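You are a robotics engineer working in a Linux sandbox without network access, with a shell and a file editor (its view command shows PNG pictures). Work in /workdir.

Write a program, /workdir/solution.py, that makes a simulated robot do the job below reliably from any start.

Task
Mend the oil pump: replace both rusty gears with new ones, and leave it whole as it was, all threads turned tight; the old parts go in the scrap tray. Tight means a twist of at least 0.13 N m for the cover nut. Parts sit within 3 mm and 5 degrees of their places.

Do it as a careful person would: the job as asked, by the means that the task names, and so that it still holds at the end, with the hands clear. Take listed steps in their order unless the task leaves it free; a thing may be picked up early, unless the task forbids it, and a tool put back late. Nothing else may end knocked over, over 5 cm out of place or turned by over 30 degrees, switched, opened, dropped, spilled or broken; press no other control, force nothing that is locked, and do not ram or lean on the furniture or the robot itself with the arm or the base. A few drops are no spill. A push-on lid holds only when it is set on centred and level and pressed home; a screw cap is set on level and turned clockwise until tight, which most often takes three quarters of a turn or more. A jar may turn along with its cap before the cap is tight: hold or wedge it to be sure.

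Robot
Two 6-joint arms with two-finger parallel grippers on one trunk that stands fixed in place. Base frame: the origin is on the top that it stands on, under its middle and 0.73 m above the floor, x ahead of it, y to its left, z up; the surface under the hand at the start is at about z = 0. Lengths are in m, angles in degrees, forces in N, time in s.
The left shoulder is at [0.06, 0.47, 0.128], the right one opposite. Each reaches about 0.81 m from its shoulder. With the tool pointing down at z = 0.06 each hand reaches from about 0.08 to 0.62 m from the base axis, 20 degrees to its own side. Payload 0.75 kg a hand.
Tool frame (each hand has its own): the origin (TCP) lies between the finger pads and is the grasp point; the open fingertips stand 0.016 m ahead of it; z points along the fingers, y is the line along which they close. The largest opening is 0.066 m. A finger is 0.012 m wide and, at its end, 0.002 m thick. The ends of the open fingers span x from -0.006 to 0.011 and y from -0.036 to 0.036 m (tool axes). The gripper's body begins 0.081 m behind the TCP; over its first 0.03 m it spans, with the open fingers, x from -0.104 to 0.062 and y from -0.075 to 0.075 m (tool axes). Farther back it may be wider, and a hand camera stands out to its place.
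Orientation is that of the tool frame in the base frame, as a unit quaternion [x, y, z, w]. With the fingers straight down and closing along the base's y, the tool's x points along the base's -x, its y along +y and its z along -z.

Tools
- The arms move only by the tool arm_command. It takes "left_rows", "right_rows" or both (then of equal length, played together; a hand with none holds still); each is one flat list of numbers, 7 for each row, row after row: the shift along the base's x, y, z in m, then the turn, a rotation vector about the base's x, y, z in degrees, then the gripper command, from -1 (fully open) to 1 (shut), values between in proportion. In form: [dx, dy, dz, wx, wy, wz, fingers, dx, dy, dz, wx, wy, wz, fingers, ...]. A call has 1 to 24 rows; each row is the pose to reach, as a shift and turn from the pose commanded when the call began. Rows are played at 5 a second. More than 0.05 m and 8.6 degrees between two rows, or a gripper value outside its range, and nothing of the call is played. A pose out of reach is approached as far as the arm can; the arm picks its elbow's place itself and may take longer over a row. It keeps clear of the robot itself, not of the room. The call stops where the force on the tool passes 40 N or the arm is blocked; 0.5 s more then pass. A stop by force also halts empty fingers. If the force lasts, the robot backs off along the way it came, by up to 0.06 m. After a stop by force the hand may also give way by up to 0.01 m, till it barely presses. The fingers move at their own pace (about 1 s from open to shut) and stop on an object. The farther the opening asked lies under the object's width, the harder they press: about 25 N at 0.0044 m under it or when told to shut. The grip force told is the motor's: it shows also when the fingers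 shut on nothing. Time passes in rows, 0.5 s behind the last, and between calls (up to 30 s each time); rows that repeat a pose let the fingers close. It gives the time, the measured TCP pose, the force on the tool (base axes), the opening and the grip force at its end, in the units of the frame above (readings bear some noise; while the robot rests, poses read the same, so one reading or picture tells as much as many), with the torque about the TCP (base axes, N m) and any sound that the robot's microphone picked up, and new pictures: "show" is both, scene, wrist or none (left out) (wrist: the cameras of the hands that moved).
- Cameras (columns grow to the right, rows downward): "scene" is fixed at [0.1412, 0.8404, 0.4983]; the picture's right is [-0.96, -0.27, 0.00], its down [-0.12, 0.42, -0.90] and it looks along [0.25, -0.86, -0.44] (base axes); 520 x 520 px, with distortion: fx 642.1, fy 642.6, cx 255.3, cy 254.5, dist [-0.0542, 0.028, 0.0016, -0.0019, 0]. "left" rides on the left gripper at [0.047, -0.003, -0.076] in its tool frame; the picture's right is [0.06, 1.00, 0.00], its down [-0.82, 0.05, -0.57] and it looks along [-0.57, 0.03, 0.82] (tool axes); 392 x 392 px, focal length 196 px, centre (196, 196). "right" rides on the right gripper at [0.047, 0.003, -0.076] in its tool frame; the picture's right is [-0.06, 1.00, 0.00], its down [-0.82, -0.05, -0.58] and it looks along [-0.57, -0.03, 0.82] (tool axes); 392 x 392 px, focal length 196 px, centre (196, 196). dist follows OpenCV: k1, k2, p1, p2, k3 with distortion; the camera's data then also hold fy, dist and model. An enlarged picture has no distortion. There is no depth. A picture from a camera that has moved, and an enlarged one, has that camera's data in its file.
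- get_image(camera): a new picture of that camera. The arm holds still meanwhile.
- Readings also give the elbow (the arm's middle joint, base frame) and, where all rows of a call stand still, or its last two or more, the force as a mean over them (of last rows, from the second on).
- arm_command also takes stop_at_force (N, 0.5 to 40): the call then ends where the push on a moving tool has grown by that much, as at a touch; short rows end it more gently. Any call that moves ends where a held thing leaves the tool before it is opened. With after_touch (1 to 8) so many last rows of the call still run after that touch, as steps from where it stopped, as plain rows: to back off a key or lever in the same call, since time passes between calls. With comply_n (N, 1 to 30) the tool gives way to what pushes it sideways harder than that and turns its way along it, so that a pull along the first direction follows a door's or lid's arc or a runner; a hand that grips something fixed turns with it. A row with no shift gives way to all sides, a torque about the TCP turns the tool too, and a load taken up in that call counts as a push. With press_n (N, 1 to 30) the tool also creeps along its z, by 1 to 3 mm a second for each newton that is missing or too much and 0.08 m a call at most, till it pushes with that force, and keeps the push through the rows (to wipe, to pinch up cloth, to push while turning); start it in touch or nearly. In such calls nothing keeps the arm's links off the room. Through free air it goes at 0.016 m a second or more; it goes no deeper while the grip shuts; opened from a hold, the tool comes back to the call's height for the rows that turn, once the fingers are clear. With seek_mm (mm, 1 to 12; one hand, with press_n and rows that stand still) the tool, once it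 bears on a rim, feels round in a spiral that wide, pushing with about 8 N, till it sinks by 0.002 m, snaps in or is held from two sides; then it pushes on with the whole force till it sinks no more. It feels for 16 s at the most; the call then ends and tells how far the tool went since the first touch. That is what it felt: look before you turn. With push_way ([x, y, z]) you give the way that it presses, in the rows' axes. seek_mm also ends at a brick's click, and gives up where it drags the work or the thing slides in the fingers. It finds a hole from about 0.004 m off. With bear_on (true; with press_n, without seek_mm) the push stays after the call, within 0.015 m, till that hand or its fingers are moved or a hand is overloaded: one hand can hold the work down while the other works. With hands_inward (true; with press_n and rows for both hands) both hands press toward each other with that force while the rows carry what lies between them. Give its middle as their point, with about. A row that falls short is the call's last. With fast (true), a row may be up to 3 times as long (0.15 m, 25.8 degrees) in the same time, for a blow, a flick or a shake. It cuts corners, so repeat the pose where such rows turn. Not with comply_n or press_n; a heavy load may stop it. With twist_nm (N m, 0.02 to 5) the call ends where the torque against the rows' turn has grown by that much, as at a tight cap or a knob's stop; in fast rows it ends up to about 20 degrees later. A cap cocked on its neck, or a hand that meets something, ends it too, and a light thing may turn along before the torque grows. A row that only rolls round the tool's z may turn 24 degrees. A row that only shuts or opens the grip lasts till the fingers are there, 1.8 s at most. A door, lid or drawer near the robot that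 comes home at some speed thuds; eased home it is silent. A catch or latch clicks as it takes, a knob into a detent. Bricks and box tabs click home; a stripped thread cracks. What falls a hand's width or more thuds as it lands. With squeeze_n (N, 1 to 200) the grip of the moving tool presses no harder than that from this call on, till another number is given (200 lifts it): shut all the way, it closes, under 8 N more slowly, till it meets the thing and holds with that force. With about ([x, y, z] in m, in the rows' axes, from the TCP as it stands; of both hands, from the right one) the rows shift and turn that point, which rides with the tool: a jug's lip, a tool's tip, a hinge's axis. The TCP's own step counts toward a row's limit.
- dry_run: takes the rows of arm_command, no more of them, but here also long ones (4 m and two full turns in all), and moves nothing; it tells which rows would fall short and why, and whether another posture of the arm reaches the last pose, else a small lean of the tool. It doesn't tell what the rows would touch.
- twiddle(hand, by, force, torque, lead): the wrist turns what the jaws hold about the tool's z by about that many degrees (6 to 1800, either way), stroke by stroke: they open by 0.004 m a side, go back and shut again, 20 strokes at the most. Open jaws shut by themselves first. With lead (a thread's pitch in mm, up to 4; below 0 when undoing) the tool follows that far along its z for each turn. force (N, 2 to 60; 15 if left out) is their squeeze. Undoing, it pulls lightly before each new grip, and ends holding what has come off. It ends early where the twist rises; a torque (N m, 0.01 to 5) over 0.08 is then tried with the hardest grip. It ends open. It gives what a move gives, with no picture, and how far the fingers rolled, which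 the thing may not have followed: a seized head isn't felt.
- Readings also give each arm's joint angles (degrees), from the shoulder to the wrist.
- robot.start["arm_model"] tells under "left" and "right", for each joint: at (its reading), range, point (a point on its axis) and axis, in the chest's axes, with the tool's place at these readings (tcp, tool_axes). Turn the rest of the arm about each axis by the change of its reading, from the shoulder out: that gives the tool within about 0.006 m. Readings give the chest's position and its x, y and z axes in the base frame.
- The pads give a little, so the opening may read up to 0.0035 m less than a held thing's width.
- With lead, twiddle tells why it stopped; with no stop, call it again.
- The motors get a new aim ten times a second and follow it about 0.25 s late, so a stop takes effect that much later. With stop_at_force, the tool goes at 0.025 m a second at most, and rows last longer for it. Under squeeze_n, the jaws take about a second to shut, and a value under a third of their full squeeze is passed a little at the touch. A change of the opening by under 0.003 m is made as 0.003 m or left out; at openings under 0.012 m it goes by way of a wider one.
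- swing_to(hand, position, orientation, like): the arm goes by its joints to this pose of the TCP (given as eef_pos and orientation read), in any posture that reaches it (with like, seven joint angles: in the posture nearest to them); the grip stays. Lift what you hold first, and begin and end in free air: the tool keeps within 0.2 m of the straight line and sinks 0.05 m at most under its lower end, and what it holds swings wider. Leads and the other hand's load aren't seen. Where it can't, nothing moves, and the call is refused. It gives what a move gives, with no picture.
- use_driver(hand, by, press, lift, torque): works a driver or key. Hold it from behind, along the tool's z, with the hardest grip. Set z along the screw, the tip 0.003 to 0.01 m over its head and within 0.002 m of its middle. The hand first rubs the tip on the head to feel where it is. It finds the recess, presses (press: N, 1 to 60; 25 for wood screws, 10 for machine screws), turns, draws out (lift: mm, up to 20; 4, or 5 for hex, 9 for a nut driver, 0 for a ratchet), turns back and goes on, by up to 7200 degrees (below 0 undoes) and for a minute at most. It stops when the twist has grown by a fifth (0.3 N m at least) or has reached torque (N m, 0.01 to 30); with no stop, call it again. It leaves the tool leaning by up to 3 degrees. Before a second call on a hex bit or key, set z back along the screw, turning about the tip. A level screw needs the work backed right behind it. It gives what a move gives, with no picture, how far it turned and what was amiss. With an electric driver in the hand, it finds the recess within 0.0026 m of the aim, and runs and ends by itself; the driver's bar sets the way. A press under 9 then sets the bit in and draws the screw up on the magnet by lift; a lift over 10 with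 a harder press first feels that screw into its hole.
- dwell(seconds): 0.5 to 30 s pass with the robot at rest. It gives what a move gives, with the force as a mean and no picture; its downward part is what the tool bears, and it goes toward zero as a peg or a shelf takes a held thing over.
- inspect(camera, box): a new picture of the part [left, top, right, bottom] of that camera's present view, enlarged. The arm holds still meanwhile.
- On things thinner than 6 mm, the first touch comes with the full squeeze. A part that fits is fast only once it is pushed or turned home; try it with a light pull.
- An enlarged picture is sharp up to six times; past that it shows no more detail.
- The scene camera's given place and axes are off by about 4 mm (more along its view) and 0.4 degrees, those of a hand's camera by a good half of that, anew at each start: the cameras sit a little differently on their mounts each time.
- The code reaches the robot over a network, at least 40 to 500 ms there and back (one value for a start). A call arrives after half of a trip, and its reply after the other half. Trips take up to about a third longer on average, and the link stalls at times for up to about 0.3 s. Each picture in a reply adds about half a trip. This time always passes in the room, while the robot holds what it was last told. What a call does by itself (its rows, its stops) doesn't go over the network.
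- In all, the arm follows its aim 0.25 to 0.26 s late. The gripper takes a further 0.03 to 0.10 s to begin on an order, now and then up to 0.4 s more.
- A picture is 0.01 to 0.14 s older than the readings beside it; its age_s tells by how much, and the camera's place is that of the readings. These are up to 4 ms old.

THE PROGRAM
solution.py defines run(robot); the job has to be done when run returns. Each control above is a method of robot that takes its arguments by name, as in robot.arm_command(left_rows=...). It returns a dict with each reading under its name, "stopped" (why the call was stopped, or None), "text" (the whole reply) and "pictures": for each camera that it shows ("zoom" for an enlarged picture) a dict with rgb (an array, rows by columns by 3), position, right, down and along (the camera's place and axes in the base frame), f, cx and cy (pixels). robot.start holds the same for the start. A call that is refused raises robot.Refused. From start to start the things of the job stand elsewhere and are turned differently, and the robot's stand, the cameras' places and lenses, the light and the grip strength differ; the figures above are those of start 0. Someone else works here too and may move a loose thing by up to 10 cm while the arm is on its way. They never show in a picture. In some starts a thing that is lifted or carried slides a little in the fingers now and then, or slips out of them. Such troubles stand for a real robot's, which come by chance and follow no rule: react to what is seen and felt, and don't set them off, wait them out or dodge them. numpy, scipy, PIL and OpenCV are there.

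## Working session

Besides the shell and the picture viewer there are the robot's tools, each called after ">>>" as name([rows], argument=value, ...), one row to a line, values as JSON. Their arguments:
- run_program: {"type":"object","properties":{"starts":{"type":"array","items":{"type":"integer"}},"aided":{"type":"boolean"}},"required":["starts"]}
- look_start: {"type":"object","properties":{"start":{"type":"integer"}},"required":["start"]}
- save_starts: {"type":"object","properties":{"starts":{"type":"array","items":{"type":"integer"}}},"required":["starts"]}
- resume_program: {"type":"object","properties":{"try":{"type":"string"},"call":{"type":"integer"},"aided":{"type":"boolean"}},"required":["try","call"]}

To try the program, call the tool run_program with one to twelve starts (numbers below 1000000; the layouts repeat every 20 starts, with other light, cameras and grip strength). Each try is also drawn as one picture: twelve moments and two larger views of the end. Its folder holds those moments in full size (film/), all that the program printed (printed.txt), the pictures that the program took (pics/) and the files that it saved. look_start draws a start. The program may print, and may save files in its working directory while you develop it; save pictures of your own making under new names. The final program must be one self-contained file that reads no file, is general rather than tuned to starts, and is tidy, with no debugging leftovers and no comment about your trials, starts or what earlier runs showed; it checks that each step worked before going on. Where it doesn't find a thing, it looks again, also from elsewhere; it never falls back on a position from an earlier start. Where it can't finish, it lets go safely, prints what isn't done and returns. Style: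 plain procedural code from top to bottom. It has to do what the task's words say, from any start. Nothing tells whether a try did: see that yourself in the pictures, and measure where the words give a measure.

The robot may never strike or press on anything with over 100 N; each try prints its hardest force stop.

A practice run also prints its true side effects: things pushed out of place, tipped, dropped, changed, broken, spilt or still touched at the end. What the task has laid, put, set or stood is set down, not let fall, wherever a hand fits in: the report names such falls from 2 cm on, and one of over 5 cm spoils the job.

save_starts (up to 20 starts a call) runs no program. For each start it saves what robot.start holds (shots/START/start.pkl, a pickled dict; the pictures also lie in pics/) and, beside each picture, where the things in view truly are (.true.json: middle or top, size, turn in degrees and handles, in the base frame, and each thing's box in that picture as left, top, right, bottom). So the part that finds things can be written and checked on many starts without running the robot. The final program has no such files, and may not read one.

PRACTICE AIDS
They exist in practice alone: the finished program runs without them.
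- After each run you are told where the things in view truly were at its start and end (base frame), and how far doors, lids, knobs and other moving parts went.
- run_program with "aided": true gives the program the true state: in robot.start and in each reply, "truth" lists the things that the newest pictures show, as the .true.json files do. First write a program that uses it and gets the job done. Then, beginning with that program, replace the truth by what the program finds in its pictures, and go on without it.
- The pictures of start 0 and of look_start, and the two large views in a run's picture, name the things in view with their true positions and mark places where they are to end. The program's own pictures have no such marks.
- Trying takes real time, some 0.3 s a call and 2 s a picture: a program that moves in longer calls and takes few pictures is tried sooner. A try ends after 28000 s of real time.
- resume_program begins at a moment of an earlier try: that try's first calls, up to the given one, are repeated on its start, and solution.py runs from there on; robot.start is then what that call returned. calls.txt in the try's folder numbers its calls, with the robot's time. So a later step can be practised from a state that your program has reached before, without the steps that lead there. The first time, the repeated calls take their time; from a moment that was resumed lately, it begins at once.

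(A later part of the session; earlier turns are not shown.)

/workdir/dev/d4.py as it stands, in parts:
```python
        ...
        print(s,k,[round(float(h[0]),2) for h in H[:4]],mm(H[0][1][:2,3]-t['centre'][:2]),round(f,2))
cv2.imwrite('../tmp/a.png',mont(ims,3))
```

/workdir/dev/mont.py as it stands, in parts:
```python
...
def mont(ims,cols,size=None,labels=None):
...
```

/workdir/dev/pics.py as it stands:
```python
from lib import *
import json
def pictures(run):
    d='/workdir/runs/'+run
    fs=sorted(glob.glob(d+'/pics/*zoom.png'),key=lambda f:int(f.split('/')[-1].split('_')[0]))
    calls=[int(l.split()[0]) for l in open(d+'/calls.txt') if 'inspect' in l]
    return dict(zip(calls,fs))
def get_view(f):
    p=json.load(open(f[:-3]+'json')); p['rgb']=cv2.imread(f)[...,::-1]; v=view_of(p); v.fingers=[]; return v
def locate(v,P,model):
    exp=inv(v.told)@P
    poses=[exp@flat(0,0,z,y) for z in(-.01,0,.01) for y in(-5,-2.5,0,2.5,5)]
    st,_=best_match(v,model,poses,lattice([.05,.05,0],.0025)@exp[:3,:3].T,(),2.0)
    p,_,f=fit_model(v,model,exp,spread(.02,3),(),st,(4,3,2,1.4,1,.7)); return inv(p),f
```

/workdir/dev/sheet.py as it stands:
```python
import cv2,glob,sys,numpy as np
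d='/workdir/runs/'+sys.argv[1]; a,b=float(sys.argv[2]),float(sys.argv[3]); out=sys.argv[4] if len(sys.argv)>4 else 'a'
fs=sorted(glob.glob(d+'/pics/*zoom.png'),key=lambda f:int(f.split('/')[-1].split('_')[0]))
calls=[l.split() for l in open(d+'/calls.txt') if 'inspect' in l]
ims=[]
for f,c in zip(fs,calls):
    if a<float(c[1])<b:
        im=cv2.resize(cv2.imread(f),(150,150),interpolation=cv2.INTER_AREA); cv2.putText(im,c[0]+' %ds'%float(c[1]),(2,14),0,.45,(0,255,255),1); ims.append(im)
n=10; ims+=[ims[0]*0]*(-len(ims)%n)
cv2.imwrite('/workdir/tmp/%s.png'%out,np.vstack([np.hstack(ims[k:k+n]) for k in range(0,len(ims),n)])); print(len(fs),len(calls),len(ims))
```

>>> run_program(starts=[161,160,164,166,168,171,173,143,156,157], aided=true)

```text
start 161: the program ran to its end; ended at 825 s after 528 calls; force stops 0; side effects: none; picture: runs/027_start161/film.png
truly, at the start (base frame, m): bright gear middle [0.421, -0.295, 0.027], turned 32.0 degrees; bright gear middle [0.238, -0.122, 0.027], turned 173.0 degrees; pump cover middle [0.221, 0.013, 0.059], turned -87.0 degrees; cover nut middle [0.219, 0.062, 0.072], turned -87.0 degrees; cover nut middle [0.224, -0.036, 0.072], turned -87.0 degrees; rusty gear middle [0.22, 0.028, 0.039], turned -87.0 degrees; rusty gear middle [0.222, -0.002, 0.039], turned -69.0 degrees; w scrap top [0.228, 0.284, 0.004], turned -87.0 degrees; leaflet middle [0.465, 0.149, 0.133], turned -79.0 degrees; gear board middle [0.253, -0.236, 0.01], turned -87.0 degrees; scrap tray middle [0.228, 0.284, 0.018], turned -87.0 degrees
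truly, at the end (base frame, m): bright gear middle [0.221, 0.028, 0.039], turned 165.0 degrees; pump cover middle [0.221, 0.013, 0.059], turned -87.0 degrees; cover nut middle [0.219, 0.062, 0.072], turned 161.0 degrees; cover nut middle [0.224, -0.036, 0.072], turned -97.0 degrees; rusty gear middle [0.242, 0.259, 0.031], turned -87.0 degrees; rusty gear middle [0.238, 0.318, 0.031], turned -88.0 degrees; w scrap top [0.228, 0.284, 0.004], turned -87.0 degrees; scrap tray middle [0.228, 0.284, 0.018], turned -87.0 degrees; gear board middle [0.253, -0.236, 0.01], turned -87.0 degrees; leaflet middle [0.465, 0.149, 0.133], turned -79.0 degrees
plain
The pump is mended.
t 824.5 calls 529

start 160: the program ran to its end; ended at 1546 s after 782 calls; force stops 0; side effects: none; picture: runs/027_start160/film.png
truly, at the start (base frame, m): bright gear middle [0.249, -0.365, 0.027], turned -69.0 degrees; bright gear middle [0.396, -0.014, 0.027], turned -167.0 degrees; pump cover middle [0.284, 0.031, 0.059], turned -100.0 degrees; cover nut middle [0.293, 0.079, 0.072], turned -100.0 degrees; cover nut middle [0.275, -0.017, 0.072], turned -100.0 degrees; rusty gear middle [0.287, 0.046, 0.039], turned -100.0 degrees; rusty gear middle [0.281, 0.016, 0.039], turned -82.0 degrees; w scrap top [0.353, 0.293, 0.004], turned -100.0 degrees; gear board middle [0.258, -0.218, 0.01], turned -100.0 degrees; leaflet middle [0.555, 0.039, 0.133], turned -101.0 degrees; scrap tray middle [0.353, 0.293, 0.018], turned -100.0 degrees
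truly, at the end (base frame, m): pump cover middle [0.284, 0.031, 0.059], turned -100.0 degrees; cover nut middle [0.293, 0.079, 0.072], turned -106.0 degrees; cover nut middle [0.275, -0.017, 0.072], turned -63.0 degrees; rusty gear middle [0.359, 0.264, 0.031], turned -100.0 degrees; rusty gear middle [0.366, 0.32, 0.031], turned -55.0 degrees; w scrap top [0.353, 0.293, 0.004], turned -100.0 degrees; scrap tray middle [0.353, 0.293, 0.018], turned -100.0 degrees; gear board middle [0.258, -0.218, 0.01], turned -100.0 degrees
hem
Trying again: the gear is not in its place.
Trying again: laid in a corner.
Trying again: laid in a corner.
The pump is mended.
t 1546.2 calls 783

start 164: the program ran to its end; ended at 1339 s after 768 calls; force stops 0; side effects: none; picture: runs/027_start164/film.png
truly, at the start (base frame, m): bright gear middle [0.113, -0.098, 0.027], turned -50.0 degrees; bright gear middle [0.297, -0.187, 0.027], turned -170.0 degrees; pump cover middle [0.271, -0.061, 0.059], turned -82.0 degrees; cover nut middle [0.264, -0.013, 0.072], turned -82.0 degrees; cover nut middle [0.278, -0.11, 0.072], turned -82.0 degrees; rusty gear middle [0.269, -0.046, 0.039], turned -82.0 degrees; rusty gear middle [0.273, -0.076, 0.039], turned -64.0 degrees; w scrap top [0.253, 0.209, 0.004], turned -82.0 degrees; gear board middle [0.326, -0.306, 0.01], turned -82.0 degrees; leaflet middle [0.572, -0.121, 0.133], turned -83.0 degrees; scrap tray middle [0.253, 0.209, 0.018], turned -82.0 degrees
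truly, at the end (base frame, m): bright gear middle [0.269, -0.046, 0.039], turned -45.0 degrees; pump cover middle [0.272, -0.062, 0.059], turned -82.0 degrees; cover nut middle [0.264, -0.013, 0.072], turned 32.0 degrees; cover nut middle [0.278, -0.11, 0.072], turned -87.0 degrees; rusty gear middle [0.273, 0.18, 0.031], turned -81.0 degrees; rusty gear middle [0.261, 0.24, 0.031], turned -4.0 degrees; w scrap top [0.253, 0.209, 0.004], turned -82.0 degrees; gear board middle [0.326, -0.306, 0.01], turned -82.0 degrees; scrap tray middle [0.253, 0.209, 0.018], turned -82.0 degrees
hem
Trying again: the gear did not stay where it was set down.
Trying again: the gear did not stay where it was set down.
Trying again: laid in a corner.
The pump is mended.
t 1338.9 calls 769

start 166: the program ran to its end; ended at 1198 s after 560 calls; force stops 0; side effects: none; picture: runs/027_start166/film.png
truly, at the start (base frame, m): bright gear middle [0.035, -0.332, 0.027], turned 18.0 degrees; bright gear middle [0.11, -0.205, 0.027], turned 106.0 degrees; pump cover middle [0.201, -0.109, 0.059], turned -98.0 degrees; cover nut middle [0.208, -0.06, 0.072], turned -98.0 degrees; cover nut middle [0.195, -0.157, 0.072], turned -98.0 degrees; rusty gear middle [0.203, -0.094, 0.039], turned -98.0 degrees; rusty gear middle [0.199, -0.124, 0.039], turned -80.0 degrees; w scrap top [0.257, 0.156, 0.004], turned -98.0 degrees; gear board middle [0.188, -0.359, 0.01], turned -98.0 degrees; leaflet middle [0.512, -0.049, 0.133], turned -96.0 degrees; scrap tray middle [0.257, 0.156, 0.018], turned -98.0 degrees
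truly, at the end (base frame, m): bright gear middle [0.203, -0.094, 0.039], turned 4.0 degrees; bright gear middle [0.18, 0.188, 0.018], turned 29.0 degrees; pump cover middle [0.287, -0.289, 0.007], turned -99.0 degrees; cover nut middle [0.098, -0.098, 0.006], turned -158.0 degrees; cover nut middle [0.3, -0.158, 0.006], turned -99.0 degrees; rusty gear middle [0.242, 0.126, 0.031], turned -97.0 degrees; rusty gear middle [0.274, 0.184, 0.031], turned -52.0 degrees; w scrap top [0.258, 0.156, 0.004], turned -98.0 degrees; leaflet middle [0.512, -0.049, 0.133], turned -96.0 degrees; scrap tray middle [0.258, 0.156, 0.018], turned -98.0 degrees; gear board middle [0.188, -0.359, 0.01], turned -98.0 degrees
hem
Trying again: the cover slipped out of the fingers.
Trying again: laid in a corner.
Trying again: the gear did not stay where it was set down.
Trying again: laid in a corner.
Trying again: the gear does not come up as it should.
Trying again: no hand can get at the gear.
Trying again: no hand can get at the gear.
Trying again: no hand can get at the gear.
Trying again: no hand can get at the gear.
Trying again: no hand can get at the gear.
Trying again: no hand can get at the gear.
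Trying again: no hand can get at the gear.
Trying again: no hand can get at the gear.
Stopped: every try with the gear has failed. Not done: fit a new gear; put the cover back; tighten a cover nut; tighten a cover nut.
t 1198.4 calls 561

start 168: the program ran to its end; ended at 438 s after 255 calls; force stops 0; side effects: none; picture: runs/027_start168/film.png
truly, at the start (base frame, m): bright gear middle [0.23, -0.162, 0.027], turned 143.0 degrees; bright gear middle [0.034, -0.145, 0.027], turned 112.0 degrees; pump cover middle [0.162, -0.04, 0.059], turned -79.0 degrees; cover nut middle [0.153, 0.008, 0.072], turned -79.0 degrees; cover nut middle [0.172, -0.088, 0.072], turned -79.0 degrees; w scrap top [0.129, 0.229, 0.004], turned -79.0 degrees; leaflet middle [0.413, -0.042, 0.133], turned -92.0 degrees; gear board middle [0.231, -0.281, 0.01], turned -79.0 degrees; scrap tray middle [0.129, 0.229, 0.018], turned -79.0 degrees
truly, at the end (base frame, m): bright gear middle [0.23, -0.162, 0.027], turned 143.0 degrees; bright gear middle [0.034, -0.145, 0.027], turned 112.0 degrees; pump cover middle [0.083, -0.263, 0.007], turned -79.0 degrees; cover nut middle [0.224, 0.099, 0.006], turned -139.0 degrees; cover nut middle [0.147, -0.2, 0.006], turned -139.0 degrees; rusty gear middle [0.147, 0.206, 0.031], turned -79.0 degrees; rusty gear middle [0.137, 0.263, 0.031], turned -80.0 degrees; w scrap top [0.129, 0.229, 0.004], turned -79.0 degrees; gear board middle [0.231, -0.281, 0.01], turned -79.0 degrees; scrap tray middle [0.129, 0.229, 0.018], turned -79.0 degrees
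hem
Stopped: row 10 steps farther than a row can; nothing moved. Not done: fit a new gear; fit a new gear; put the cover back; tighten a cover nut; tighten a cover nut.
t 437.7 calls 255

start 171: the program ran to its end; ended at 1316 s after 584 calls; force stops 0; side effects: none; picture: runs/027_start171/film.png
truly, at the start (base frame, m): bright gear middle [0.221, -0.242, 0.027], turned -145.0 degrees; bright gear middle [0.337, -0.302, 0.027], turned 148.0 degrees; pump cover middle [0.159, -0.027, 0.059], turned -99.0 degrees; cover nut middle [0.166, 0.022, 0.072], turned -99.0 degrees; cover nut middle [0.151, -0.075, 0.072], turned -99.0 degrees; rusty gear middle [0.161, -0.012, 0.039], turned -99.0 degrees; rusty gear middle [0.156, -0.042, 0.039], turned -81.0 degrees; w scrap top [0.219, 0.237, 0.004], turned -99.0 degrees; leaflet middle [0.436, 0.0, 0.133], turned -112.0 degrees; scrap tray middle [0.219, 0.237, 0.018], turned -99.0 degrees; gear board middle [0.141, -0.277, 0.01], turned -99.0 degrees
truly, at the end (base frame, m): bright gear middle [0.161, -0.011, 0.039], turned -134.0 degrees; bright gear middle [0.062, -0.047, 0.021], turned 9.0 degrees; pump cover middle [0.215, -0.34, 0.007], turned -99.0 degrees; cover nut middle [0.105, 0.124, 0.006], turned -159.0 degrees; cover nut middle [0.067, -0.153, 0.006], turned -159.0 degrees; rusty gear middle [0.225, 0.209, 0.031], turned -54.0 degrees; rusty gear middle [0.234, 0.272, 0.031], turned -56.0 degrees; w scrap top [0.219, 0.237, 0.004], turned -99.0 degrees; gear board middle [0.141, -0.277, 0.01], turned -99.0 degrees; scrap tray middle [0.219, 0.237, 0.018], turned -99.0 degrees; leaflet middle [0.458, 0.006, 0.133], turned -107.0 degrees
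hem
Trying again: the gear slipped out of the fingers.
Trying again: the gear did not stay where it was set down.
Trying again: laid in a corner.
Trying again: the gear did not stay where it was set down.
Trying again: the gear is not between the fingers.
Trying again: no hand can get at the gear.
Trying again: no hand can get at the gear.
Trying again: no hand can get at the gear.
Trying again: no hand can get at the gear.
Trying again: no hand can get at the gear.
Trying again: no hand can get at the gear.
Trying again: no hand can get at the gear.
Trying again: no hand can get at the gear.
Stopped: every try with the gear has failed. Not done: fit a new gear; put the cover back; tighten a cover nut; tighten a cover nut.
t 1315.8 calls 585

start 173: the program ran to its end; ended at 1684 s after 764 calls; force stops 0; side effects: none; picture: runs/027_start173/film.png
truly, at the start (base frame, m): bright gear middle [0.218, -0.062, 0.027], turned -122.0 degrees; bright gear middle [0.121, -0.26, 0.027], turned 32.0 degrees; pump cover middle [0.248, 0.075, 0.059], turned -94.0 degrees; cover nut middle [0.252, 0.124, 0.072], turned -94.0 degrees; cover nut middle [0.244, 0.027, 0.072], turned -94.0 degrees; rusty gear middle [0.249, 0.091, 0.039], turned -94.0 degrees; rusty gear middle [0.247, 0.06, 0.039], turned -76.0 degrees; w scrap top [0.289, 0.343, 0.004], turned -94.0 degrees; leaflet middle [0.532, -0.068, 0.133], turned -103.0 degrees; gear board middle [0.249, -0.175, 0.01], turned -94.0 degrees; scrap tray middle [0.289, 0.343, 0.018], turned -94.0 degrees
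truly, at the end (base frame, m): bright gear middle [0.25, 0.091, 0.039], turned 13.0 degrees; pump cover middle [0.249, 0.075, 0.059], turned -94.0 degrees; cover nut middle [0.252, 0.124, 0.072], turned -115.0 degrees; cover nut middle [0.244, 0.027, 0.072], turned -118.0 degrees; rusty gear middle [0.296, 0.315, 0.031], turned -50.0 degrees; rusty gear middle [0.299, 0.375, 0.031], turned -49.0 degrees; w scrap top [0.289, 0.343, 0.004], turned -94.0 degrees; scrap tray middle [0.289, 0.343, 0.018], turned -94.0 degrees; gear board middle [0.249, -0.175, 0.01], turned -94.0 degrees
hem
Trying again: laid in a corner.
Trying again: laid in a corner.
The pump is mended.
t 1684.0 calls 765

start 143: the program ran to its end; ended at 2899 s after 1367 calls; force stops 12, the hardest at 49 N; side effects: w pump nut on the floor; picture: runs/027_start143/film.png
truly, at the start (base frame, m): bright gear middle [0.226, -0.163, 0.027], turned -169.0 degrees; bright gear middle [0.173, -0.262, 0.027], turned -69.0 degrees; pump cover middle [0.274, -0.036, 0.059], turned -98.0 degrees; cover nut middle [0.281, 0.013, 0.072], turned -98.0 degrees; cover nut middle [0.267, -0.084, 0.072], turned -98.0 degrees; rusty gear middle [0.276, -0.02, 0.039], turned -98.0 degrees; rusty gear middle [0.272, -0.051, 0.039], turned -80.0 degrees; w scrap top [0.331, 0.229, 0.004], turned -98.0 degrees; leaflet middle [0.511, -0.043, 0.133], turned -89.0 degrees; scrap tray middle [0.331, 0.229, 0.018], turned -98.0 degrees; gear board middle [0.259, -0.286, 0.01], turned -98.0 degrees
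truly, at the end (base frame, m): pump cover middle [0.274, -0.035, 0.059], turned -98.0 degrees; cover nut middle [-0.642, -0.081, -0.721], turned 153.0 degrees; cover nut middle [0.267, -0.084, 0.072], turned -120.0 degrees; rusty gear middle [0.319, 0.2, 0.031], turned -125.0 degrees; rusty gear middle [0.346, 0.26, 0.031], turned -54.0 degrees; w scrap top [0.331, 0.229, 0.004], turned -98.0 degrees; gear board middle [0.263, -0.277, 0.01], turned -99.0 degrees; leaflet middle [0.511, -0.043, 0.133], turned -89.0 degrees; scrap tray middle [0.331, 0.229, 0.018], turned -98.0 degrees
drop
Trying again: the cover slipped out of the fingers.
Trying again: the gear slipped out of the fingers.
Trying again: the gear is not in its place.
Trying again: the gear slipped out of the fingers.
Trying again: no hand can get at the gear.
Trying again: the gear has to be taken another way.
Trying again: the fingers do not get to the gear.
Trying again: the fingers do not get to the gear.
Trying again: the fingers do not get to the gear.
Trying again: the gear has to be taken another way.
Trying again: the gear is not in its place.
Trying again: the nut is not in its place.
Stopped: the nut is nowhere to be seen. Not done: tighten a cover nut.
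t 2899.4 calls 1368

start 156: the program ran to its end; ended at 1540 s after 790 calls; force stops 3, the hardest at 46 N; side effects: none; picture: runs/027_start156/film.png
truly, at the start (base frame, m): bright gear middle [0.289, -0.025, 0.027], turned 129.0 degrees; pump cover middle [0.177, -0.01, 0.059], turned -79.0 degrees; cover nut middle [0.168, 0.038, 0.072], turned -79.0 degrees; cover nut middle [0.187, -0.058, 0.072], turned -79.0 degrees; w scrap top [0.144, 0.258, 0.004], turned -79.0 degrees; leaflet middle [0.458, 0.043, 0.133], turned -74.0 degrees; gear board middle [0.246, -0.252, 0.01], turned -79.0 degrees; scrap tray middle [0.144, 0.258, 0.018], turned -79.0 degrees
truly, at the end (base frame, m): bright gear middle [0.174, 0.005, 0.039], turned 102.0 degrees; pump cover middle [0.178, -0.01, 0.059], turned -79.0 degrees; cover nut middle [0.168, 0.038, 0.072], turned 172.0 degrees; cover nut middle [0.187, -0.058, 0.072], turned -84.0 degrees; rusty gear middle [0.161, 0.236, 0.031], turned -8.0 degrees; rusty gear middle [0.147, 0.295, 0.031], turned 16.0 degrees; w scrap top [0.144, 0.26, 0.004], turned -79.0 degrees; gear board middle [0.246, -0.252, 0.01], turned -79.0 degrees; scrap tray middle [0.144, 0.26, 0.018], turned -79.0 degrees
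drop
Trying again: the gear slipped out of the fingers.
Trying again: the gear slipped out of the fingers.
Trying again: the gear slipped out of the fingers.
Trying again: the gear has to be taken another way.
Trying again: the fingers do not get to the gear.
Trying again: the gear is not in its place.
The pump is mended.
t 1539.5 calls 791

start 157: the program ran to its end; ended at 1405 s after 802 calls; force stops 0; side effects: none; picture: runs/027_start157/film.png
truly, at the start (base frame, m): bright gear middle [0.336, -0.172, 0.027], turned -34.0 degrees; bright gear middle [0.17, -0.204, 0.027], turned -33.0 degrees; pump cover middle [0.249, -0.043, 0.059], turned -76.0 degrees; cover nut middle [0.237, 0.004, 0.072], turned -76.0 degrees; cover nut middle [0.261, -0.091, 0.072], turned -76.0 degrees; rusty gear middle [0.246, -0.029, 0.039], turned -76.0 degrees; rusty gear middle [0.253, -0.058, 0.039], turned -58.0 degrees; w scrap top [0.203, 0.223, 0.004], turned -76.0 degrees; gear board middle [0.33, -0.281, 0.01], turned -76.0 degrees; leaflet middle [0.474, -0.001, 0.133], turned -80.0 degrees; scrap tray middle [0.203, 0.223, 0.018], turned -76.0 degrees
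truly, at the end (base frame, m): bright gear middle [0.253, -0.058, 0.039], turned -96.0 degrees; bright gear middle [0.246, -0.029, 0.039], turned 177.0 degrees; pump cover middle [0.25, -0.043, 0.059], turned -76.0 degrees; cover nut middle [0.237, 0.004, 0.072], turned 25.0 degrees; cover nut middle [0.261, -0.091, 0.072], turned -80.0 degrees; rusty gear middle [0.221, 0.206, 0.031], turned -58.0 degrees; rusty gear middle [0.209, 0.257, 0.031], turned 106.0 degrees; w scrap top [0.203, 0.229, 0.004], turned -76.0 degrees; gear board middle [0.33, -0.281, 0.01], turned -76.0 degrees; scrap tray middle [0.203, 0.229, 0.018], turned -76.0 degrees
drop
Trying again: the cover slipped out of the fingers.
Trying again: the gear slipped out of the fingers.
Trying again: the gear slipped out of the fingers.
Trying again: the gear slipped out of the fingers.
Trying again: the cover slipped out of the fingers.
The pump is mended.
t 1405.1 calls 803
```

```bash
cd /workdir; cat dev/notes.py; grep -v "detect" runs/027_start168/notes.txt | tail -22 | cut -c1-220; echo; grep -n "PRINT\|HEM\|WHERE\|choose_grip\|INJECT" runs/027_start166/notes.txt | sed -n '8,42p' | cut -c1-170
```

```text
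import sys,re
run,a,b=sys.argv[1],int(sys.argv[2]),int(sys.argv[3]); skip=sys.argv[4] if len(sys.argv)>4 else 'zzzz'
for l in open(f'/workdir/runs/{run}/notes.txt'):
    m=re.search(r'(?:#|=====) ?(\d+)',l)
    if m and a<=int(m.group(1))<=b and not re.search(skip,l) and ' arm_command stopped' not in l:
        l=re.sub(r' +',' ',l.strip()); l=re.sub(r' miss \[.*?\]','',l) if ' fly ' in l else l
        print(re.sub(r' t\d+ ',' ',l,count=1)[:170])
GIVE UP ine 1213, in fly
    if move(arm, goal, speed)["stopped"]:
       ~~~~^^^^^^^^^^^^^^^^^^
  File "solution.py", line 773, in move
    return follow(arm, straight_path(arm, tool_pose(arm), goal, speed), **options)
  File "solution.py", line 750, in follow
    reply = play(arm, poses + [poses[-1], aim(arm, path[-1])], **options)
  File "solution.py", line 727, in play
    reply = act(arm, "arm_command", **{arm.name + "_rows": rows}, **options)
  File "solution.py", line 698, in act
    reply = getattr(arm.robot, control)(**arguments)
  File "solution.py", line 1769, in f
    else: r=getattr(s.r,name)(**kw)
            ~~~~~~~~~~~~~~~~~^^^^^^
           ~~~~~~~~~~~~^^
Refused: row 10 steps farther than a row can; nothing moved

PRINT #254 t 437.7 calls 255

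165:#231 t407 choose_grip cost 2.7 left slant 30  cpu 3.1
184:#258 t453 choose_grip cost 6.6 right slant 50  cpu 4.4
197:#283 t504 choose_grip NONE 
198:#283 t504 choose_grip cost 5.4 right slant 18 TEETH cpu 3.6
199:#283 t504 choose_grip cost 7.2 left slant 25 TEETH 
200:HEM target (-13.5 0.0 58.0 y16.8 t90.0)
201:#283 t504 choose_grip cost 7.2 left slant 25 TEETH 
214:PRINT #308 Trying again: laid in a corner.
229:#319 WHERE bright gear [([-15.0, -2.0, 58.0], 91), ([108.0, -77.0, 27.0], 0)]
230:#319 t564 choose_grip NONE 
231:#319 t564 choose_grip cost 6.6 right slant 5 TEETH cpu 3.5
232:#319 t564 choose_grip cost 6.6 right slant 5 TEETH cpu 3.6
246:PRINT #346 Trying again: the gear did not stay where it was set down.
249:#351 t664 choose_grip cost 10.0 right slant 44  cpu 1.7
250:#351 t664 choose_grip cost 5.0 right slant 26  cpu 4.7
251:#351 t664 choose_grip cost 5.0 right slant 26  cpu 5.1
263:#371 t708 choose_grip cost 8.7 right slant 45  cpu 3.0
275:#390 t743 choose_grip cost 0.1 right slant 0  
296:#431 t798 choose_grip cost 5.4 right slant 50  cpu 5.9
308:#450 t839 choose_grip cost 7.9 right slant 48  cpu 1.7
309:#450 t839 choose_grip cost 5.0 right slant 18 TEETH cpu 5.2
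310:#450 t839 choose_grip cost 13.3 left slant 45  
311:#450 t839 choose_grip cost 5.3 left slant 22  cpu 4.2
312:#450 t839 choose_grip cost 5.6 left slant 41  
313:HEM target (-71.6 -67.5 17.1 y28.4 t90.0)
314:#450 t839 choose_grip cost 5.6 left slant 41  
327:PRINT #472 Trying again: laid in a corner.
340:#483 WHERE bright gear [([-15.0, -0.0, 39.0], 0), ([-75.0, -63.0, 17.0], 90)]
341:#483 t904 choose_grip cost 6.8 left slant 42  cpu 1.6
342:#483 t904 choose_grip cost 5.0 left slant 37  cpu 5.0
343:#483 t904 choose_grip cost 6.8 left slant 42  cpu 1.7
353:PRINT #495 Trying again: the gear does not come up as it should.
408:#526 WHERE bright gear [([-15.0, -0.0, 39.0], 0), ([-291.0, -62.0, 18.0], 90)]
409:#526 t1099 choose_grip NONE 
410:#526 t1099 choose_grip NONE cpu 2.7
```

```bash
cd /workdir && python3 dev/notes.py 027_start168 236 255 detect; echo; python3 dev/notes.py 027_start166 320 351 'detect|choose';echo; python3 dev/notes.py 027_start166 484 500 'detect|choose'; python3 dev/sheet.py 027_start166 570 935
```

```text
#236 take_hold l (15.5 0.5 72.7) h12 lean15 q[79, 30, 78, -3, 59, 15] w11.1 F[1.2, -5.9, 1.9] M[0.11, 0.1, 0.03]
#238 measure_hold True 0.71 change [-1.4 0.3 0.9 3.2 -0.9 12.6] (15.9 1.1 88.3 y17.1 t0.2) ERR [ 0.6 1. -0.7] y0 tilt 0 cpu 1.6
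#238 lift l (14.4 0.4 149.4) h12 lean14 q[79, 27, 68, -3, 73, 14] w11.1 F[-0.8, 1.5, -4.2] M[-0.13, -0.11, 0.01] cpu 1.6
#239 fly l (-299.0 32.6 180.2) h-5 lean15 q[65, -34, 131, 5, 71, -19] calls 1
#240 recognise scrap tray True 0.79 (-268.9 21.1 0.1 y-0.0 t0.0) ERR [ 1.5 2.2 -0.4] y-0 tilt 0
#241 fly l (-301.6 32.8 82.1) h-5 lean14 q[64, -27, 147, 7, 50, -21] calls 1
#242 measure_hold True 0.69 change [ 0.1 -0. -0.1 0.1 0.1 0.2] (-300.6 32.5 20.8 y-0.4 t0.5) ERR [ 3.4 2. -0.2] y-0 tilt 1
#246 lower above -0.4 calls 3 miss [-1. -1.3 0.4 -0. -1.3 -0.7] w11.1 F[-0.5, 0.3, 6.7] M[0.21, 0.19, 0.02]
#250 recognise gear True 0.63 (-299.8 35.0 4.0 y-0.8 t0.1) ERR [2.3 1.8 0. ] y0 tilt 0
#251 recognise scrap tray True 0.69 (-262.8 19.2 -1.2 y-0.2 t0.1) ERR [ 7.6 0.3 -1.7] y-0 tilt 0
#251 attempt DONE cpu 3.7
===== 251 fit_gear gear
#251 choose_grip cost 7.2 right slant 45 cpu 5.5
#252 fly l (-451.8 192.1 270.8) h48 lean1 q[8, -27, 108, 1, 102, -21] calls 1
PRINT #252 Stopped: row 10 steps farther than a row can; nothing moved. Not done: fit a new gear; fit a new gear; put the cover back; tighten a cover nut; tighten a cover
PRINT #254 t 437.7 calls 255

#320 fly r (-17.9 0.2 108.9) h-163 lean5 q[66, 14, 95, 5, 75, -33] calls 1
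#321 sight_pump True 0.61 moved [ 0.5 0.7 -0.3 -0.1 0.1 -0.1]
#322 recognise gear True 0.47 (11.3 6.0 56.8 y-159.0 t89.0) ERR [ 0.3 0.1 -0.7] y-15 tilt 91
#324 recognise gear True 0.52 (10.7 5.6 56.9 y-158.9 t88.5) ERR [-0.2 -0.3 -0.4] y-15 tilt 91
#332 settle False calls 8 miss [ 0. -1.3 -1.9 0.4 -0.2 0.5]
#332 settle True calls 0 miss [ 0. -1.3 -1.9 0.4 -0.2 0.5]
#333 take_hold r (-19.7 -2.7 71.9) h-163 lean5 q[66, 16, 100, 6, 67, -34] w33.7 F[1.3, 3.0, 6.4] M[-0.24, 0.05, 0.04] cpu 4.1
#335 measure_hold True 0.53 change [-0.3 0. -0.2 0.4 0.1 0.3] (11.9 5.1 106.7 y-158.8 t89.4) ERR [-0. -0.9 0. ] y-14 tilt 90
#335 lift r (-18.4 -3.2 121.1) h-163 lean5 q[66, 13, 94, 6, 77, -33] w33.7 F[2.4, 5.3, -1.7] M[-0.17, 0.04, 0.04]
#337 fly r (58.0 -130.8 51.0) h-180 lean19 q[76, 4, 123, 23, 58, -17] calls 2
#338 measure_hold True 0.42 change [-0.1 0. 0. -0.5 -0.2 -0.2] (89.8 -135.0 38.0 y-161.5 t90.1) ERR [-1.4 -1.8 -0.1] y1 tilt 89
#342 lower above 0.3 calls 3 miss [-5.4 0.2 -0.3 -0.4 1.5 -0.2] w33.7 F[-0.1, -2.5, 2.6] M[0.23, -0.09, -0.11]
#346 recognise gear False 0.2 (92.8 -134.9 18.3 y-162.2 t91.5) ERR [-2.4 -2.2 0.5] y-0 tilt 90
PRINT #346 Trying again: the gear did not stay where it was set down.
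#350 recognise gear True 0.27 (92.5 -134.6 13.3 y-162.8 t86.3) ERR [-2.6 -1.6 -2. ] y-1 tilt 90
#351 confirm gear True from (92.8 -134.9 18.3 y-162.2 t91.5)

#484 fly r (316.5 104.8 281.6) h128 lean1 q[9, -27, 106, 0, 103, -19] calls 1
#485 fly l (-106.7 -69.3 112.1) h13 lean42 q[79, 5, 118, 5, 16, -16] calls 1
#486 recognise gear True 0.52 (-46.9 -57.9 20.2 y-151.8 t90.4) ERR [ 1.8 -0.9 3.1] y-3 tilt 90
# 487 arm_command left hand out of reach, approached as far as the arm can: row 14 (row 14: the arm can't take that pose from this posture; short by 0.006 m and 2.0 degre
#488 recognise gear True 0.48 (-46.5 -57.9 20.0 y-151.8 t90.4) ERR [ 2.2 -0.8 2.8] y-3 tilt 90
#492 settle True calls 4 miss [ 0.1 -0.9 -0.9 -1.3 0. -0.4]
#493 take_hold l (-100.7 -70.3 31.1) h13 lean46 q[79, 17, 124, -11, -6, 0] w11.1 F[0.0, -3.4, 0.2] M[0.27, 0.05, 0.08] cpu 2.3
# 494 arm_command left hand out of reach, approached as far as the arm can: row 3 (row 3: the arm can't take that pose from this posture; short by 0.009 m and 0.0 degrees
#495 lower above 38.5 calls 1 miss [ -1.8 -1.3 -38.5 -0.2 0.8 -1.2] w11.1 F[-1.0, -1.5, -8.6] M[-0.19, -0.05, 0.01]
PRINT #495 Trying again: the gear does not come up as it should.
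# 498 arm_command left hand out of reach, approached as far as the arm can: row 1 (row 1: the arm can't take that pose from this posture; short by 0.007 m and 1.0 degrees
#499 recognise gear False 0.04 (-44.9 -54.7 59.3 y-150.6 t91.3) ERR [-56. -61.1 19.7] y-1 tilt 0
#499 confirm gear False from (-44.9 -54.7 59.3 y-150.6 t91.3)
#500 recognise gear False 0.04 (-103.3 -69.3 19.6 y-1.5 t93.1) ERR [-61.9 -63.1 -20.9] y4 tilt 0
#500 confirm gear False from (-103.3 -69.3 19.6 y-1.5 t93.1)
177 177 50
```

View /workdir/tmp/a.png

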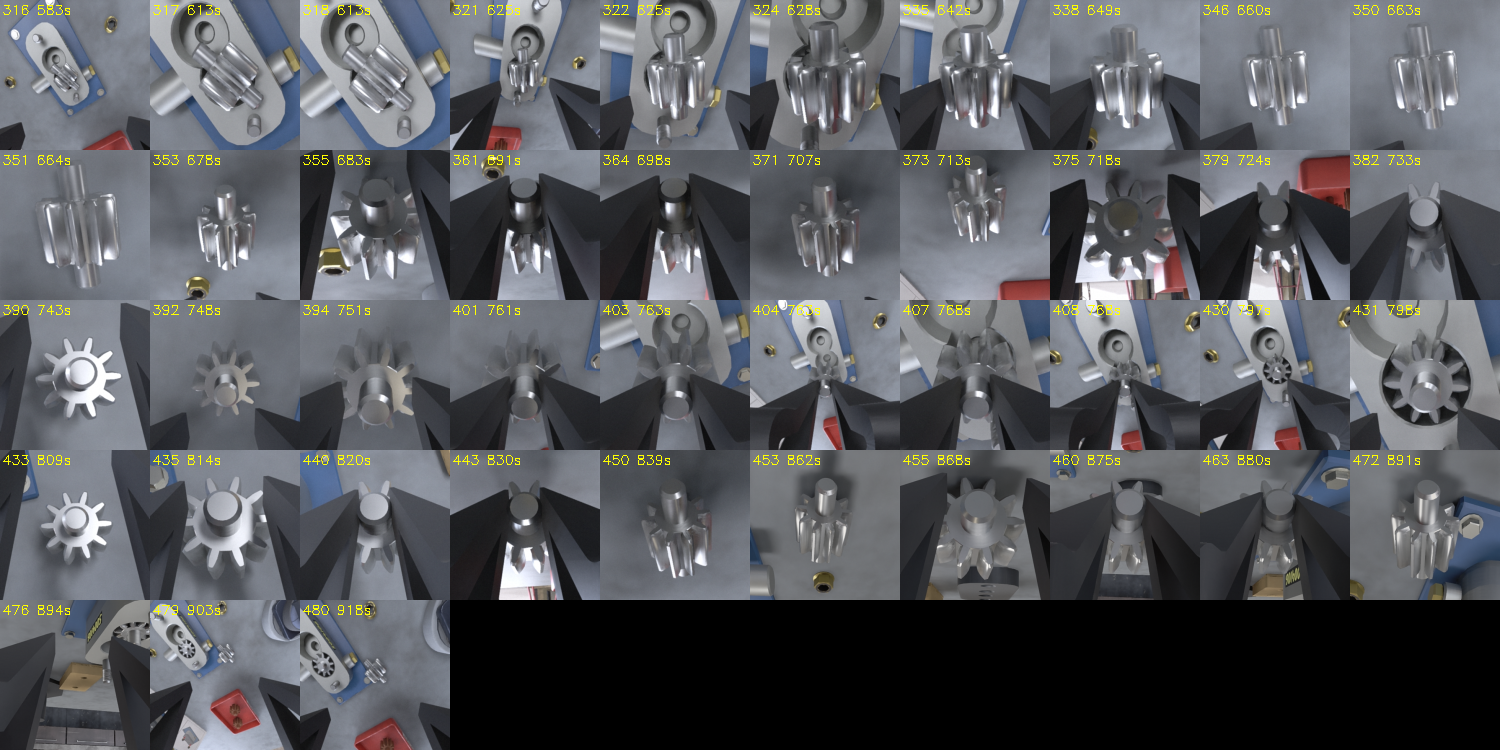

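```bash
cd /workdir && for r in 143 156 171; do echo == $r; grep "PRINT\|HEM\|WHERE\|INJECT\|STOPPED" runs/027_start$r/notes.txt | grep -v "STOPPED.*twist\|STOPPED.*tight" | uniq -f2 | cut -c1-130 | head -42; done
```

```text
== 143
PRINT #0 drop
#203 INJECT cover (52.9 -16.7 91.7 y0.2 t0.7)
PRINT #205 Trying again: the cover slipped out of the fingers.
#215 WHERE pump cover [([13.0, -88.0, 18.0], 4)]
#245 INJECT gear (-46.5 -15.7 87.4 y0.0 t1.1)
PRINT #247 Trying again: the gear slipped out of the fingers.
#258 WHERE rusty gear [([45.0, -140.0, 18.0], 90), ([15.0, 0.0, 39.0], 0)]
PRINT #361 Trying again: the gear is not in its place.
#372 WHERE bright gear [([177.0, -35.0, 18.0], 90), ([238.0, -69.0, 27.0], 0)]
#382 INJECT gear (100.9 -20.8 110.1 y6.4 t89.1)
PRINT #384 Trying again: the gear slipped out of the fingers.
#413 WHERE bright gear [([222.0, -50.0, 18.0], 90), ([269.0, -98.0, 18.0], 90)]
PRINT #413 Trying again: no hand can get at the gear.
#553 WHERE bright gear [([222.0, -50.0, 18.0], 90), ([269.0, -98.0, 18.0], 90)]
PRINT #555 Trying again: the gear has to be taken another way.
#567 WHERE bright gear [([222.0, -50.0, 18.0], 90), ([269.0, -98.0, 18.0], 90)]
# 575 STOPPED stopped in row 4 (right hand): the force on the tool passed its limit at 40 N (the readings are from after the stop)
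PRINT #581 Trying again: the fingers do not get to the gear.
# 591 STOPPED stopped in row 4 (right hand): the force on the tool passed its limit at 48 N (the readings are from after the stop)
# 592 STOPPED stopped in row 4 (right hand): the force on the tool passed its limit at 44 N (the readings are from after the stop)
# 593 STOPPED stopped in row 4 (right hand): the force on the tool passed its limit at 43 N (the readings are from after the stop)
PRINT #593 Trying again: the fingers do not get to the gear.
# 606 STOPPED stopped in row 4 (right hand): the force on the tool passed its limit at 41 N (the readings are from after the stop)
# 607 STOPPED stopped in row 4 (right hand): the force on the tool passed its limit at 49 N (the readings are from after the stop)
# 609 STOPPED stopped in row 3 (right hand): the force on the tool passed its limit at 41 N (the readings are from after the stop)
# 611 STOPPED stopped in row 3 (right hand): the force on the tool passed its limit at 40 N (the readings are from after the stop)
# 612 STOPPED stopped in row 4 (right hand): the force on the tool passed its limit at 44 N (the readings are from after the stop)
PRINT #612 Trying again: the fingers do not get to the gear.
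PRINT #620 Trying again: the gear has to be taken another way.
PRINT #690 Trying again: the gear is not in its place.
#701 WHERE bright gear [([-15.0, -0.0, 39.0], 180), ([269.0, -98.0, 18.0], 90)]
# 894 STOPPED stopped in row 5 (right hand): the torque grew by the amount asked; the commanded pose is now the measured one
PRINT #906 Trying again: the nut is not in its place.
#1364 WHERE cover nut [([172.0, -901.0, -721.0], 90), ([49.0, -0.0, 72.0], 0)]
PRINT #1364 Stopped: the nut is nowhere to be seen. Not done: tighten a cover nut.
PRINT #1367 t 2899.4 calls 1368
== 156
PRINT #0 drop
#226 INJECT gear (-65.1 -3.0 90.4 y-0.7 t0.1)
PRINT #228 Trying again: the gear slipped out of the fingers.
#239 WHERE rusty gear [([-85.0, 105.0, 18.0], 90), ([16.0, -0.0, 39.0], 0)]
#373 INJECT gear (29.7 -105.3 92.9 y-1.6 t0.7)
PRINT #375 Trying again: the gear slipped out of the fingers.
#397 WHERE bright gear [([86.0, -204.0, 18.0], 90), ([-15.0, -0.0, 39.0], 0)]
# 405 STOPPED stopped in row 7 (right hand): the held thing left the tool; the commanded pose is now the measured one
PRINT #406 Trying again: the gear slipped out of the fingers.
#430 WHERE bright gear [([104.0, -198.0, 17.0], 90), ([-15.0, -0.0, 39.0], 0)]
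PRINT #434 Trying again: the gear has to be taken another way.
# 446 STOPPED stopped in row 5 (right hand): the force on the tool passed its limit at 44 N (the readings are from after the stop)
# 447 STOPPED stopped in row 5 (right hand): the force on the tool passed its limit at 46 N (the readings are from after the stop)
# 448 STOPPED stopped in row 6 (right hand): the force on the tool passed its limit at 40 N (the readings are from after the stop)
PRINT #448 Trying again: the fingers do not get to the gear.
#467 WHERE bright gear [([90.0, -199.0, 17.0], 90), ([-15.0, -0.0, 39.0], 0)]
PRINT #469 Trying again: the gear is not in its place.
# 673 STOPPED stopped in row 8 (right hand): the torque grew by the amount asked; the commanded pose is now the measured one
# 780 STOPPED stopped in row 10 (left hand): the torque grew by the amount asked; the commanded pose is now the measured one
PRINT #790 The pump is mended.
PRINT #790 t 1539.5 calls 791
== 171
PRINT #0 hem
# 219 STOPPED stopped in row 11 (left hand): the held thing left the tool; the commanded pose is now the measured one
PRINT #220 Trying again: the gear slipped out of the fingers.
#231 WHERE rusty gear [([-17.0, -1.0, 58.0], 30), ([15.0, -1.0, 39.0], 0)]
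PRINT #321 Trying again: the gear did not stay where it was set down.
HEM target (-13.5 0.0 58.0 y-11.1 t90.0)
PRINT #352 Trying again: laid in a corner.
#362 WHERE bright gear [([-11.0, 1.0, 59.0], 89), ([244.0, 219.0, 27.0], 0)]
HEM target (51.0 -57.8 22.3 y122.0 t90.0)
PRINT #501 Trying again: the gear did not stay where it was set down.
#515 WHERE bright gear [([-16.0, -1.0, 39.0], 180), ([40.0, -75.0, 21.0], 131)]
PRINT #520 Trying again: the gear is not between the fingers.
#542 WHERE bright gear [([-16.0, -1.0, 39.0], 180), ([35.0, -93.0, 21.0], 131)]
PRINT #542 Trying again: no hand can get at the gear.
#554 WHERE bright gear [([-16.0, -1.0, 39.0], 180), ([35.0, -93.0, 21.0], 131)]
PRINT #554 Trying again: no hand can get at the gear.
PRINT #582 Stopped: every try with the gear has failed. Not done: fit a new gear; put the cover back; tighten a cover nut; tighten
PRINT #584 t 1315.8 calls 585
```

```bash
cd /workdir && python3 dev/notes.py 027_start156 428 470 'detect|NONE|STOPPED|confirm gear False|sight_pump' | cut -c1-150; python3 dev/notes.py 027_start143 565 593 'detect|NONE|STOPPED|confirm gear False|sight_pump'| cut -c1-150; sed -n '430p;470p' runs/027_start156/calls.txt; sed -n '553p;620p' runs/027_start143/calls.txt
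```

```text
#428 recognise gear True 0.28 (101.7 -228.4 17.3 y112.1 t92.5) ERR [-4.6 -4. -0.8] y0 tilt 90
#429 confirm gear True from (99.2 -230.0 10.3 y111.5 t89.9)
#429 hunt gear(101.7 -228.4 18.9 y4.1 t92.5)ERR [-4.6 -4. 0.7] y0 tilt 90 cpu 53.9
# 430 get_image taken
#430 WHERE bright gear [([104.0, -198.0, 17.0], 90), ([-15.0, -0.0, 39.0], 0)]
#430 choose_grip cost 17.2 right slant 41
#430 choose_grip cost 5.6 right slant 20 TEETH cpu 4.6
#430 choose_grip cost 5.6 right slant 20 TEETH cpu 4.7
#433 fly r (100.7 -192.6 110.4) h94 lean20 q[87, 1, 114, 20, 73, 61] calls 3
#434 recognise gear True 0.32 (101.8 -226.9 18.6 y-11.5 t90.2) ERR [-4.1 -2.4 1.5] y-15 tilt 90
PRINT #434 Trying again: the gear has to be taken another way.
#438 recognise gear True 0.46 (102.0 -226.9 19.1 y3.8 t90.0) ERR [-3.9 -2.5 2.1] y-0 tilt 90
#439 confirm gear True from (101.8 -226.9 18.6 y-11.5 t90.2)
#439 choose_grip cost 17.7 right slant 43
#439 choose_grip cost 5.9 right slant 25 TEETH cpu 5.0
#439 choose_grip cost 5.9 right slant 25 TEETH cpu 5.7
#440 fly r (103.9 -192.9 111.0) h93 lean26 q[84, -9, 128, 30, 54, 48] calls 1
#441 recognise gear True 0.29 (100.6 -227.1 18.2 y24.2 t89.4) ERR [-5.2 -2.6 1.5] y-16 tilt 90
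#443 recognise gear True 0.27 (96.1 -227.2 18.4 y36.4 t89.1) ERR [-9.7 -2.7 1.8] y-4 tilt 90
#446 settle False calls 3 miss [ 7.7 -0.2 -16.7 0. -3.2 0.2]
#447 settle False calls 1 miss [ 7.6 -0.4 -16.7 -0.1 -3.3 0.1]
#448 settle False calls 1 miss [ 7.8 -0.1 -16.5 -0.4 -3.2 -0. ]
PRINT #448 Trying again: the fingers do not get to the gear.
#452 recognise gear False 0.25 (96.1 -227.2 18.4 y36.4 t89.1) ERR [ 4.8 -1.4 1.8] y-3 tilt 90
#453 recognise gear False 0.17 (102.0 -226.9 19.1 y3.8 t90.0) ERR [10.6 -1.2 2.1] y1 tilt 90
#454 fly r (95.8 -226.2 218.3) h91 lean1 q[104, -5, 98, 0, 88, 89] calls 1
#457 recognise gear False 0.17 (89.1 -219.1 -7.5 y120.3 t77.1) ERR [ -4.5 5.7 -18.4] y9 tilt 90
#458 recognise gear False 0.16 (83.9 -220.9 -3.0 y87.0 t79.6) ERR [ -4.8 4.4 -15.1] y12 tilt 90
#459 recognise gear False 0.07 (84.9 -226.0 15.3 y89.6 t89.7) ERR [-3.9 -0.3 -1.6] y15 tilt 90
#460 fly r (202.1 -174.2 223.1) h120 lean0 q[91, -25, 117, 1, 89, 47] calls 1
#463 recognise gear False 0.25 (84.7 -227.5 13.1 y83.2 t89.0) ERR [-6.3 -1.7 -3.5] y8 tilt 90
#464 recognise gear False 0.23 (93.2 -227.2 22.3 y82.5 t86.6) ERR [ 3.1 -1.4 6.9] y7 tilt 90
#465 recognise gear True 0.27 (86.7 -227.1 17.1 y105.6 t86.7) ERR [-3.9 -1.4 1.7] y-5 tilt 90
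#466 confirm gear True from (85.0 -227.9 25.1 y83.4 t87.8)
#466 hunt gear(86.7 -227.1 17.1 y33.6 t86.7)ERR [-3.9 -1.4 1.7] y-5 tilt 90 cpu 57.9
# 467 get_image taken
#467 WHERE bright gear [([90.0, -199.0, 17.0], 90), ([-15.0, -0.0, 39.0], 0)]
#467 choose_grip cost 15.8 right slant 32 cpu 1.8
#467 choose_grip cost 5.8 right slant 20 TEETH cpu 3.9
#467 choose_grip cost 5.8 right slant 20 TEETH cpu 4.0
#468 fly r (88.8 -193.2 105.2) h93 lean19 q[88, -5, 123, 22, 56, 59] calls 1
#469 recognise gear False 0.24 (86.7 -227.1 17.1 y33.6 t86.7) ERR [-3.9 -1.4 1.7] y-5 tilt 90
PRINT #469 Trying again: the gear is not in its place.
#565 recognise gear True 0.29 (204.7 -67.7 14.0 y61.4 t85.2) ERR [ 1.3 1.3 -1.7] y-4 tilt 90
#566 confirm gear True from (206.1 -66.3 7.3 y56.6 t89.2)
#566 hunt gear(204.7 -67.7 16.1 y25.4 t85.2)ERR [1.3 1.3 0.4] y-4 tilt 90 cpu 30.2
# 567 get_image taken
#567 WHERE bright gear [([222.0, -50.0, 18.0], 90), ([269.0, -98.0, 18.0], 90)]
#567 choose_grip cost 6.4 right slant 40 cpu 2.6
#567 choose_grip cost 5.6 right slant 30 cpu 6.5
#567 choose_grip cost 6.4 right slant 40 cpu 2.7
#569 fly r (241.7 -26.8 109.6) h-134 lean40 q[24, -10, 135, 40, 72, -117] calls 2
#570 recognise gear True 0.58 (203.0 -69.1 19.6 y16.9 t90.2) ERR [-0.8 0.3 1.5] y-12 tilt 90
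#572 recognise gear True 0.55 (203.0 -69.0 19.1 y16.7 t90.1) ERR [-0.7 0.4 1.1] y-12 tilt 90
#575 settle False calls 3 miss [-1.4 -2.2 -7. 0.1 -1. 0.3]
#580 settle False calls 5 miss [ 3.2 -2.4 -6.8 -0.7 -1.3 -0.2]
#581 settle False calls 1 miss [ 3.4 -2.5 -6.7 -0.8 -1.5 -0.3]
PRINT #581 Trying again: the fingers do not get to the gear.
#585 recognise gear True 0.59 (207.0 -73.3 18.8 y-2.5 t90.1) ERR [-0.5 -0. 1.8] y1 tilt 90
#586 confirm gear True from (203.0 -69.0 19.1 y16.7 t90.1)
#586 choose_grip cost 5.9 right slant 48 cpu 1.9
#586 choose_grip cost 5.6 right slant 28 cpu 5.1
#586 choose_grip cost 5.9 right slant 48 cpu 1.9
#587 fly r (236.7 -28.0 106.8) h-129 lean47 q[26, 2, 126, 38, 83, -111] calls 1
#588 recognise gear True 0.6 (207.4 -73.2 18.7 y-2.5 t90.1) ERR [-0.2 0.1 1.7] y1 tilt 90
#590 recognise gear True 0.61 (206.5 -73.4 17.9 y-2.5 t90.0) ERR [-1. -0.2 0.9] y0 tilt 90
#591 settle False calls 1 miss [-1.9 0.2 -7. 0.9 -0.7 -0.1]
#592 settle False calls 1 miss [-1.9 0.5 -7.2 0.8 -0.9 -0.4]
#593 settle False calls 1 miss [-1. -0.6 -6.1 0.3 -0.8 -0.1]
PRINT #593 Trying again: the fingers do not get to the gear.
430 859.7 s get_image
470 997.8 s arm_command
553 1473.8 s get_image
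620 1643.1 s inspect
```

```bash
cd /workdir/dev && cat > pick.py <<'E'
from pics import *
ims=[]
for a in sys.argv[1:]:
    r,cs=a.split(':'); F=pictures(r)
    for c in map(int,cs.split(',')):
        c=min(F,key=lambda k:abs(k-c)); im=cv2.resize(cv2.imread(F[c]),(300,300),interpolation=cv2.INTER_AREA); cv2.putText(im,'%s #%d'%(r[-3:],c),(2,14),0,.5,(0,255,255),1); ims.append(im)
cv2.imwrite('../tmp/a.png',mont(ims,5))
E
python3 pick.py 027_start156:434,441,443,456,469 027_start143:563,564,570,572,585
```

```text
(no output)
```

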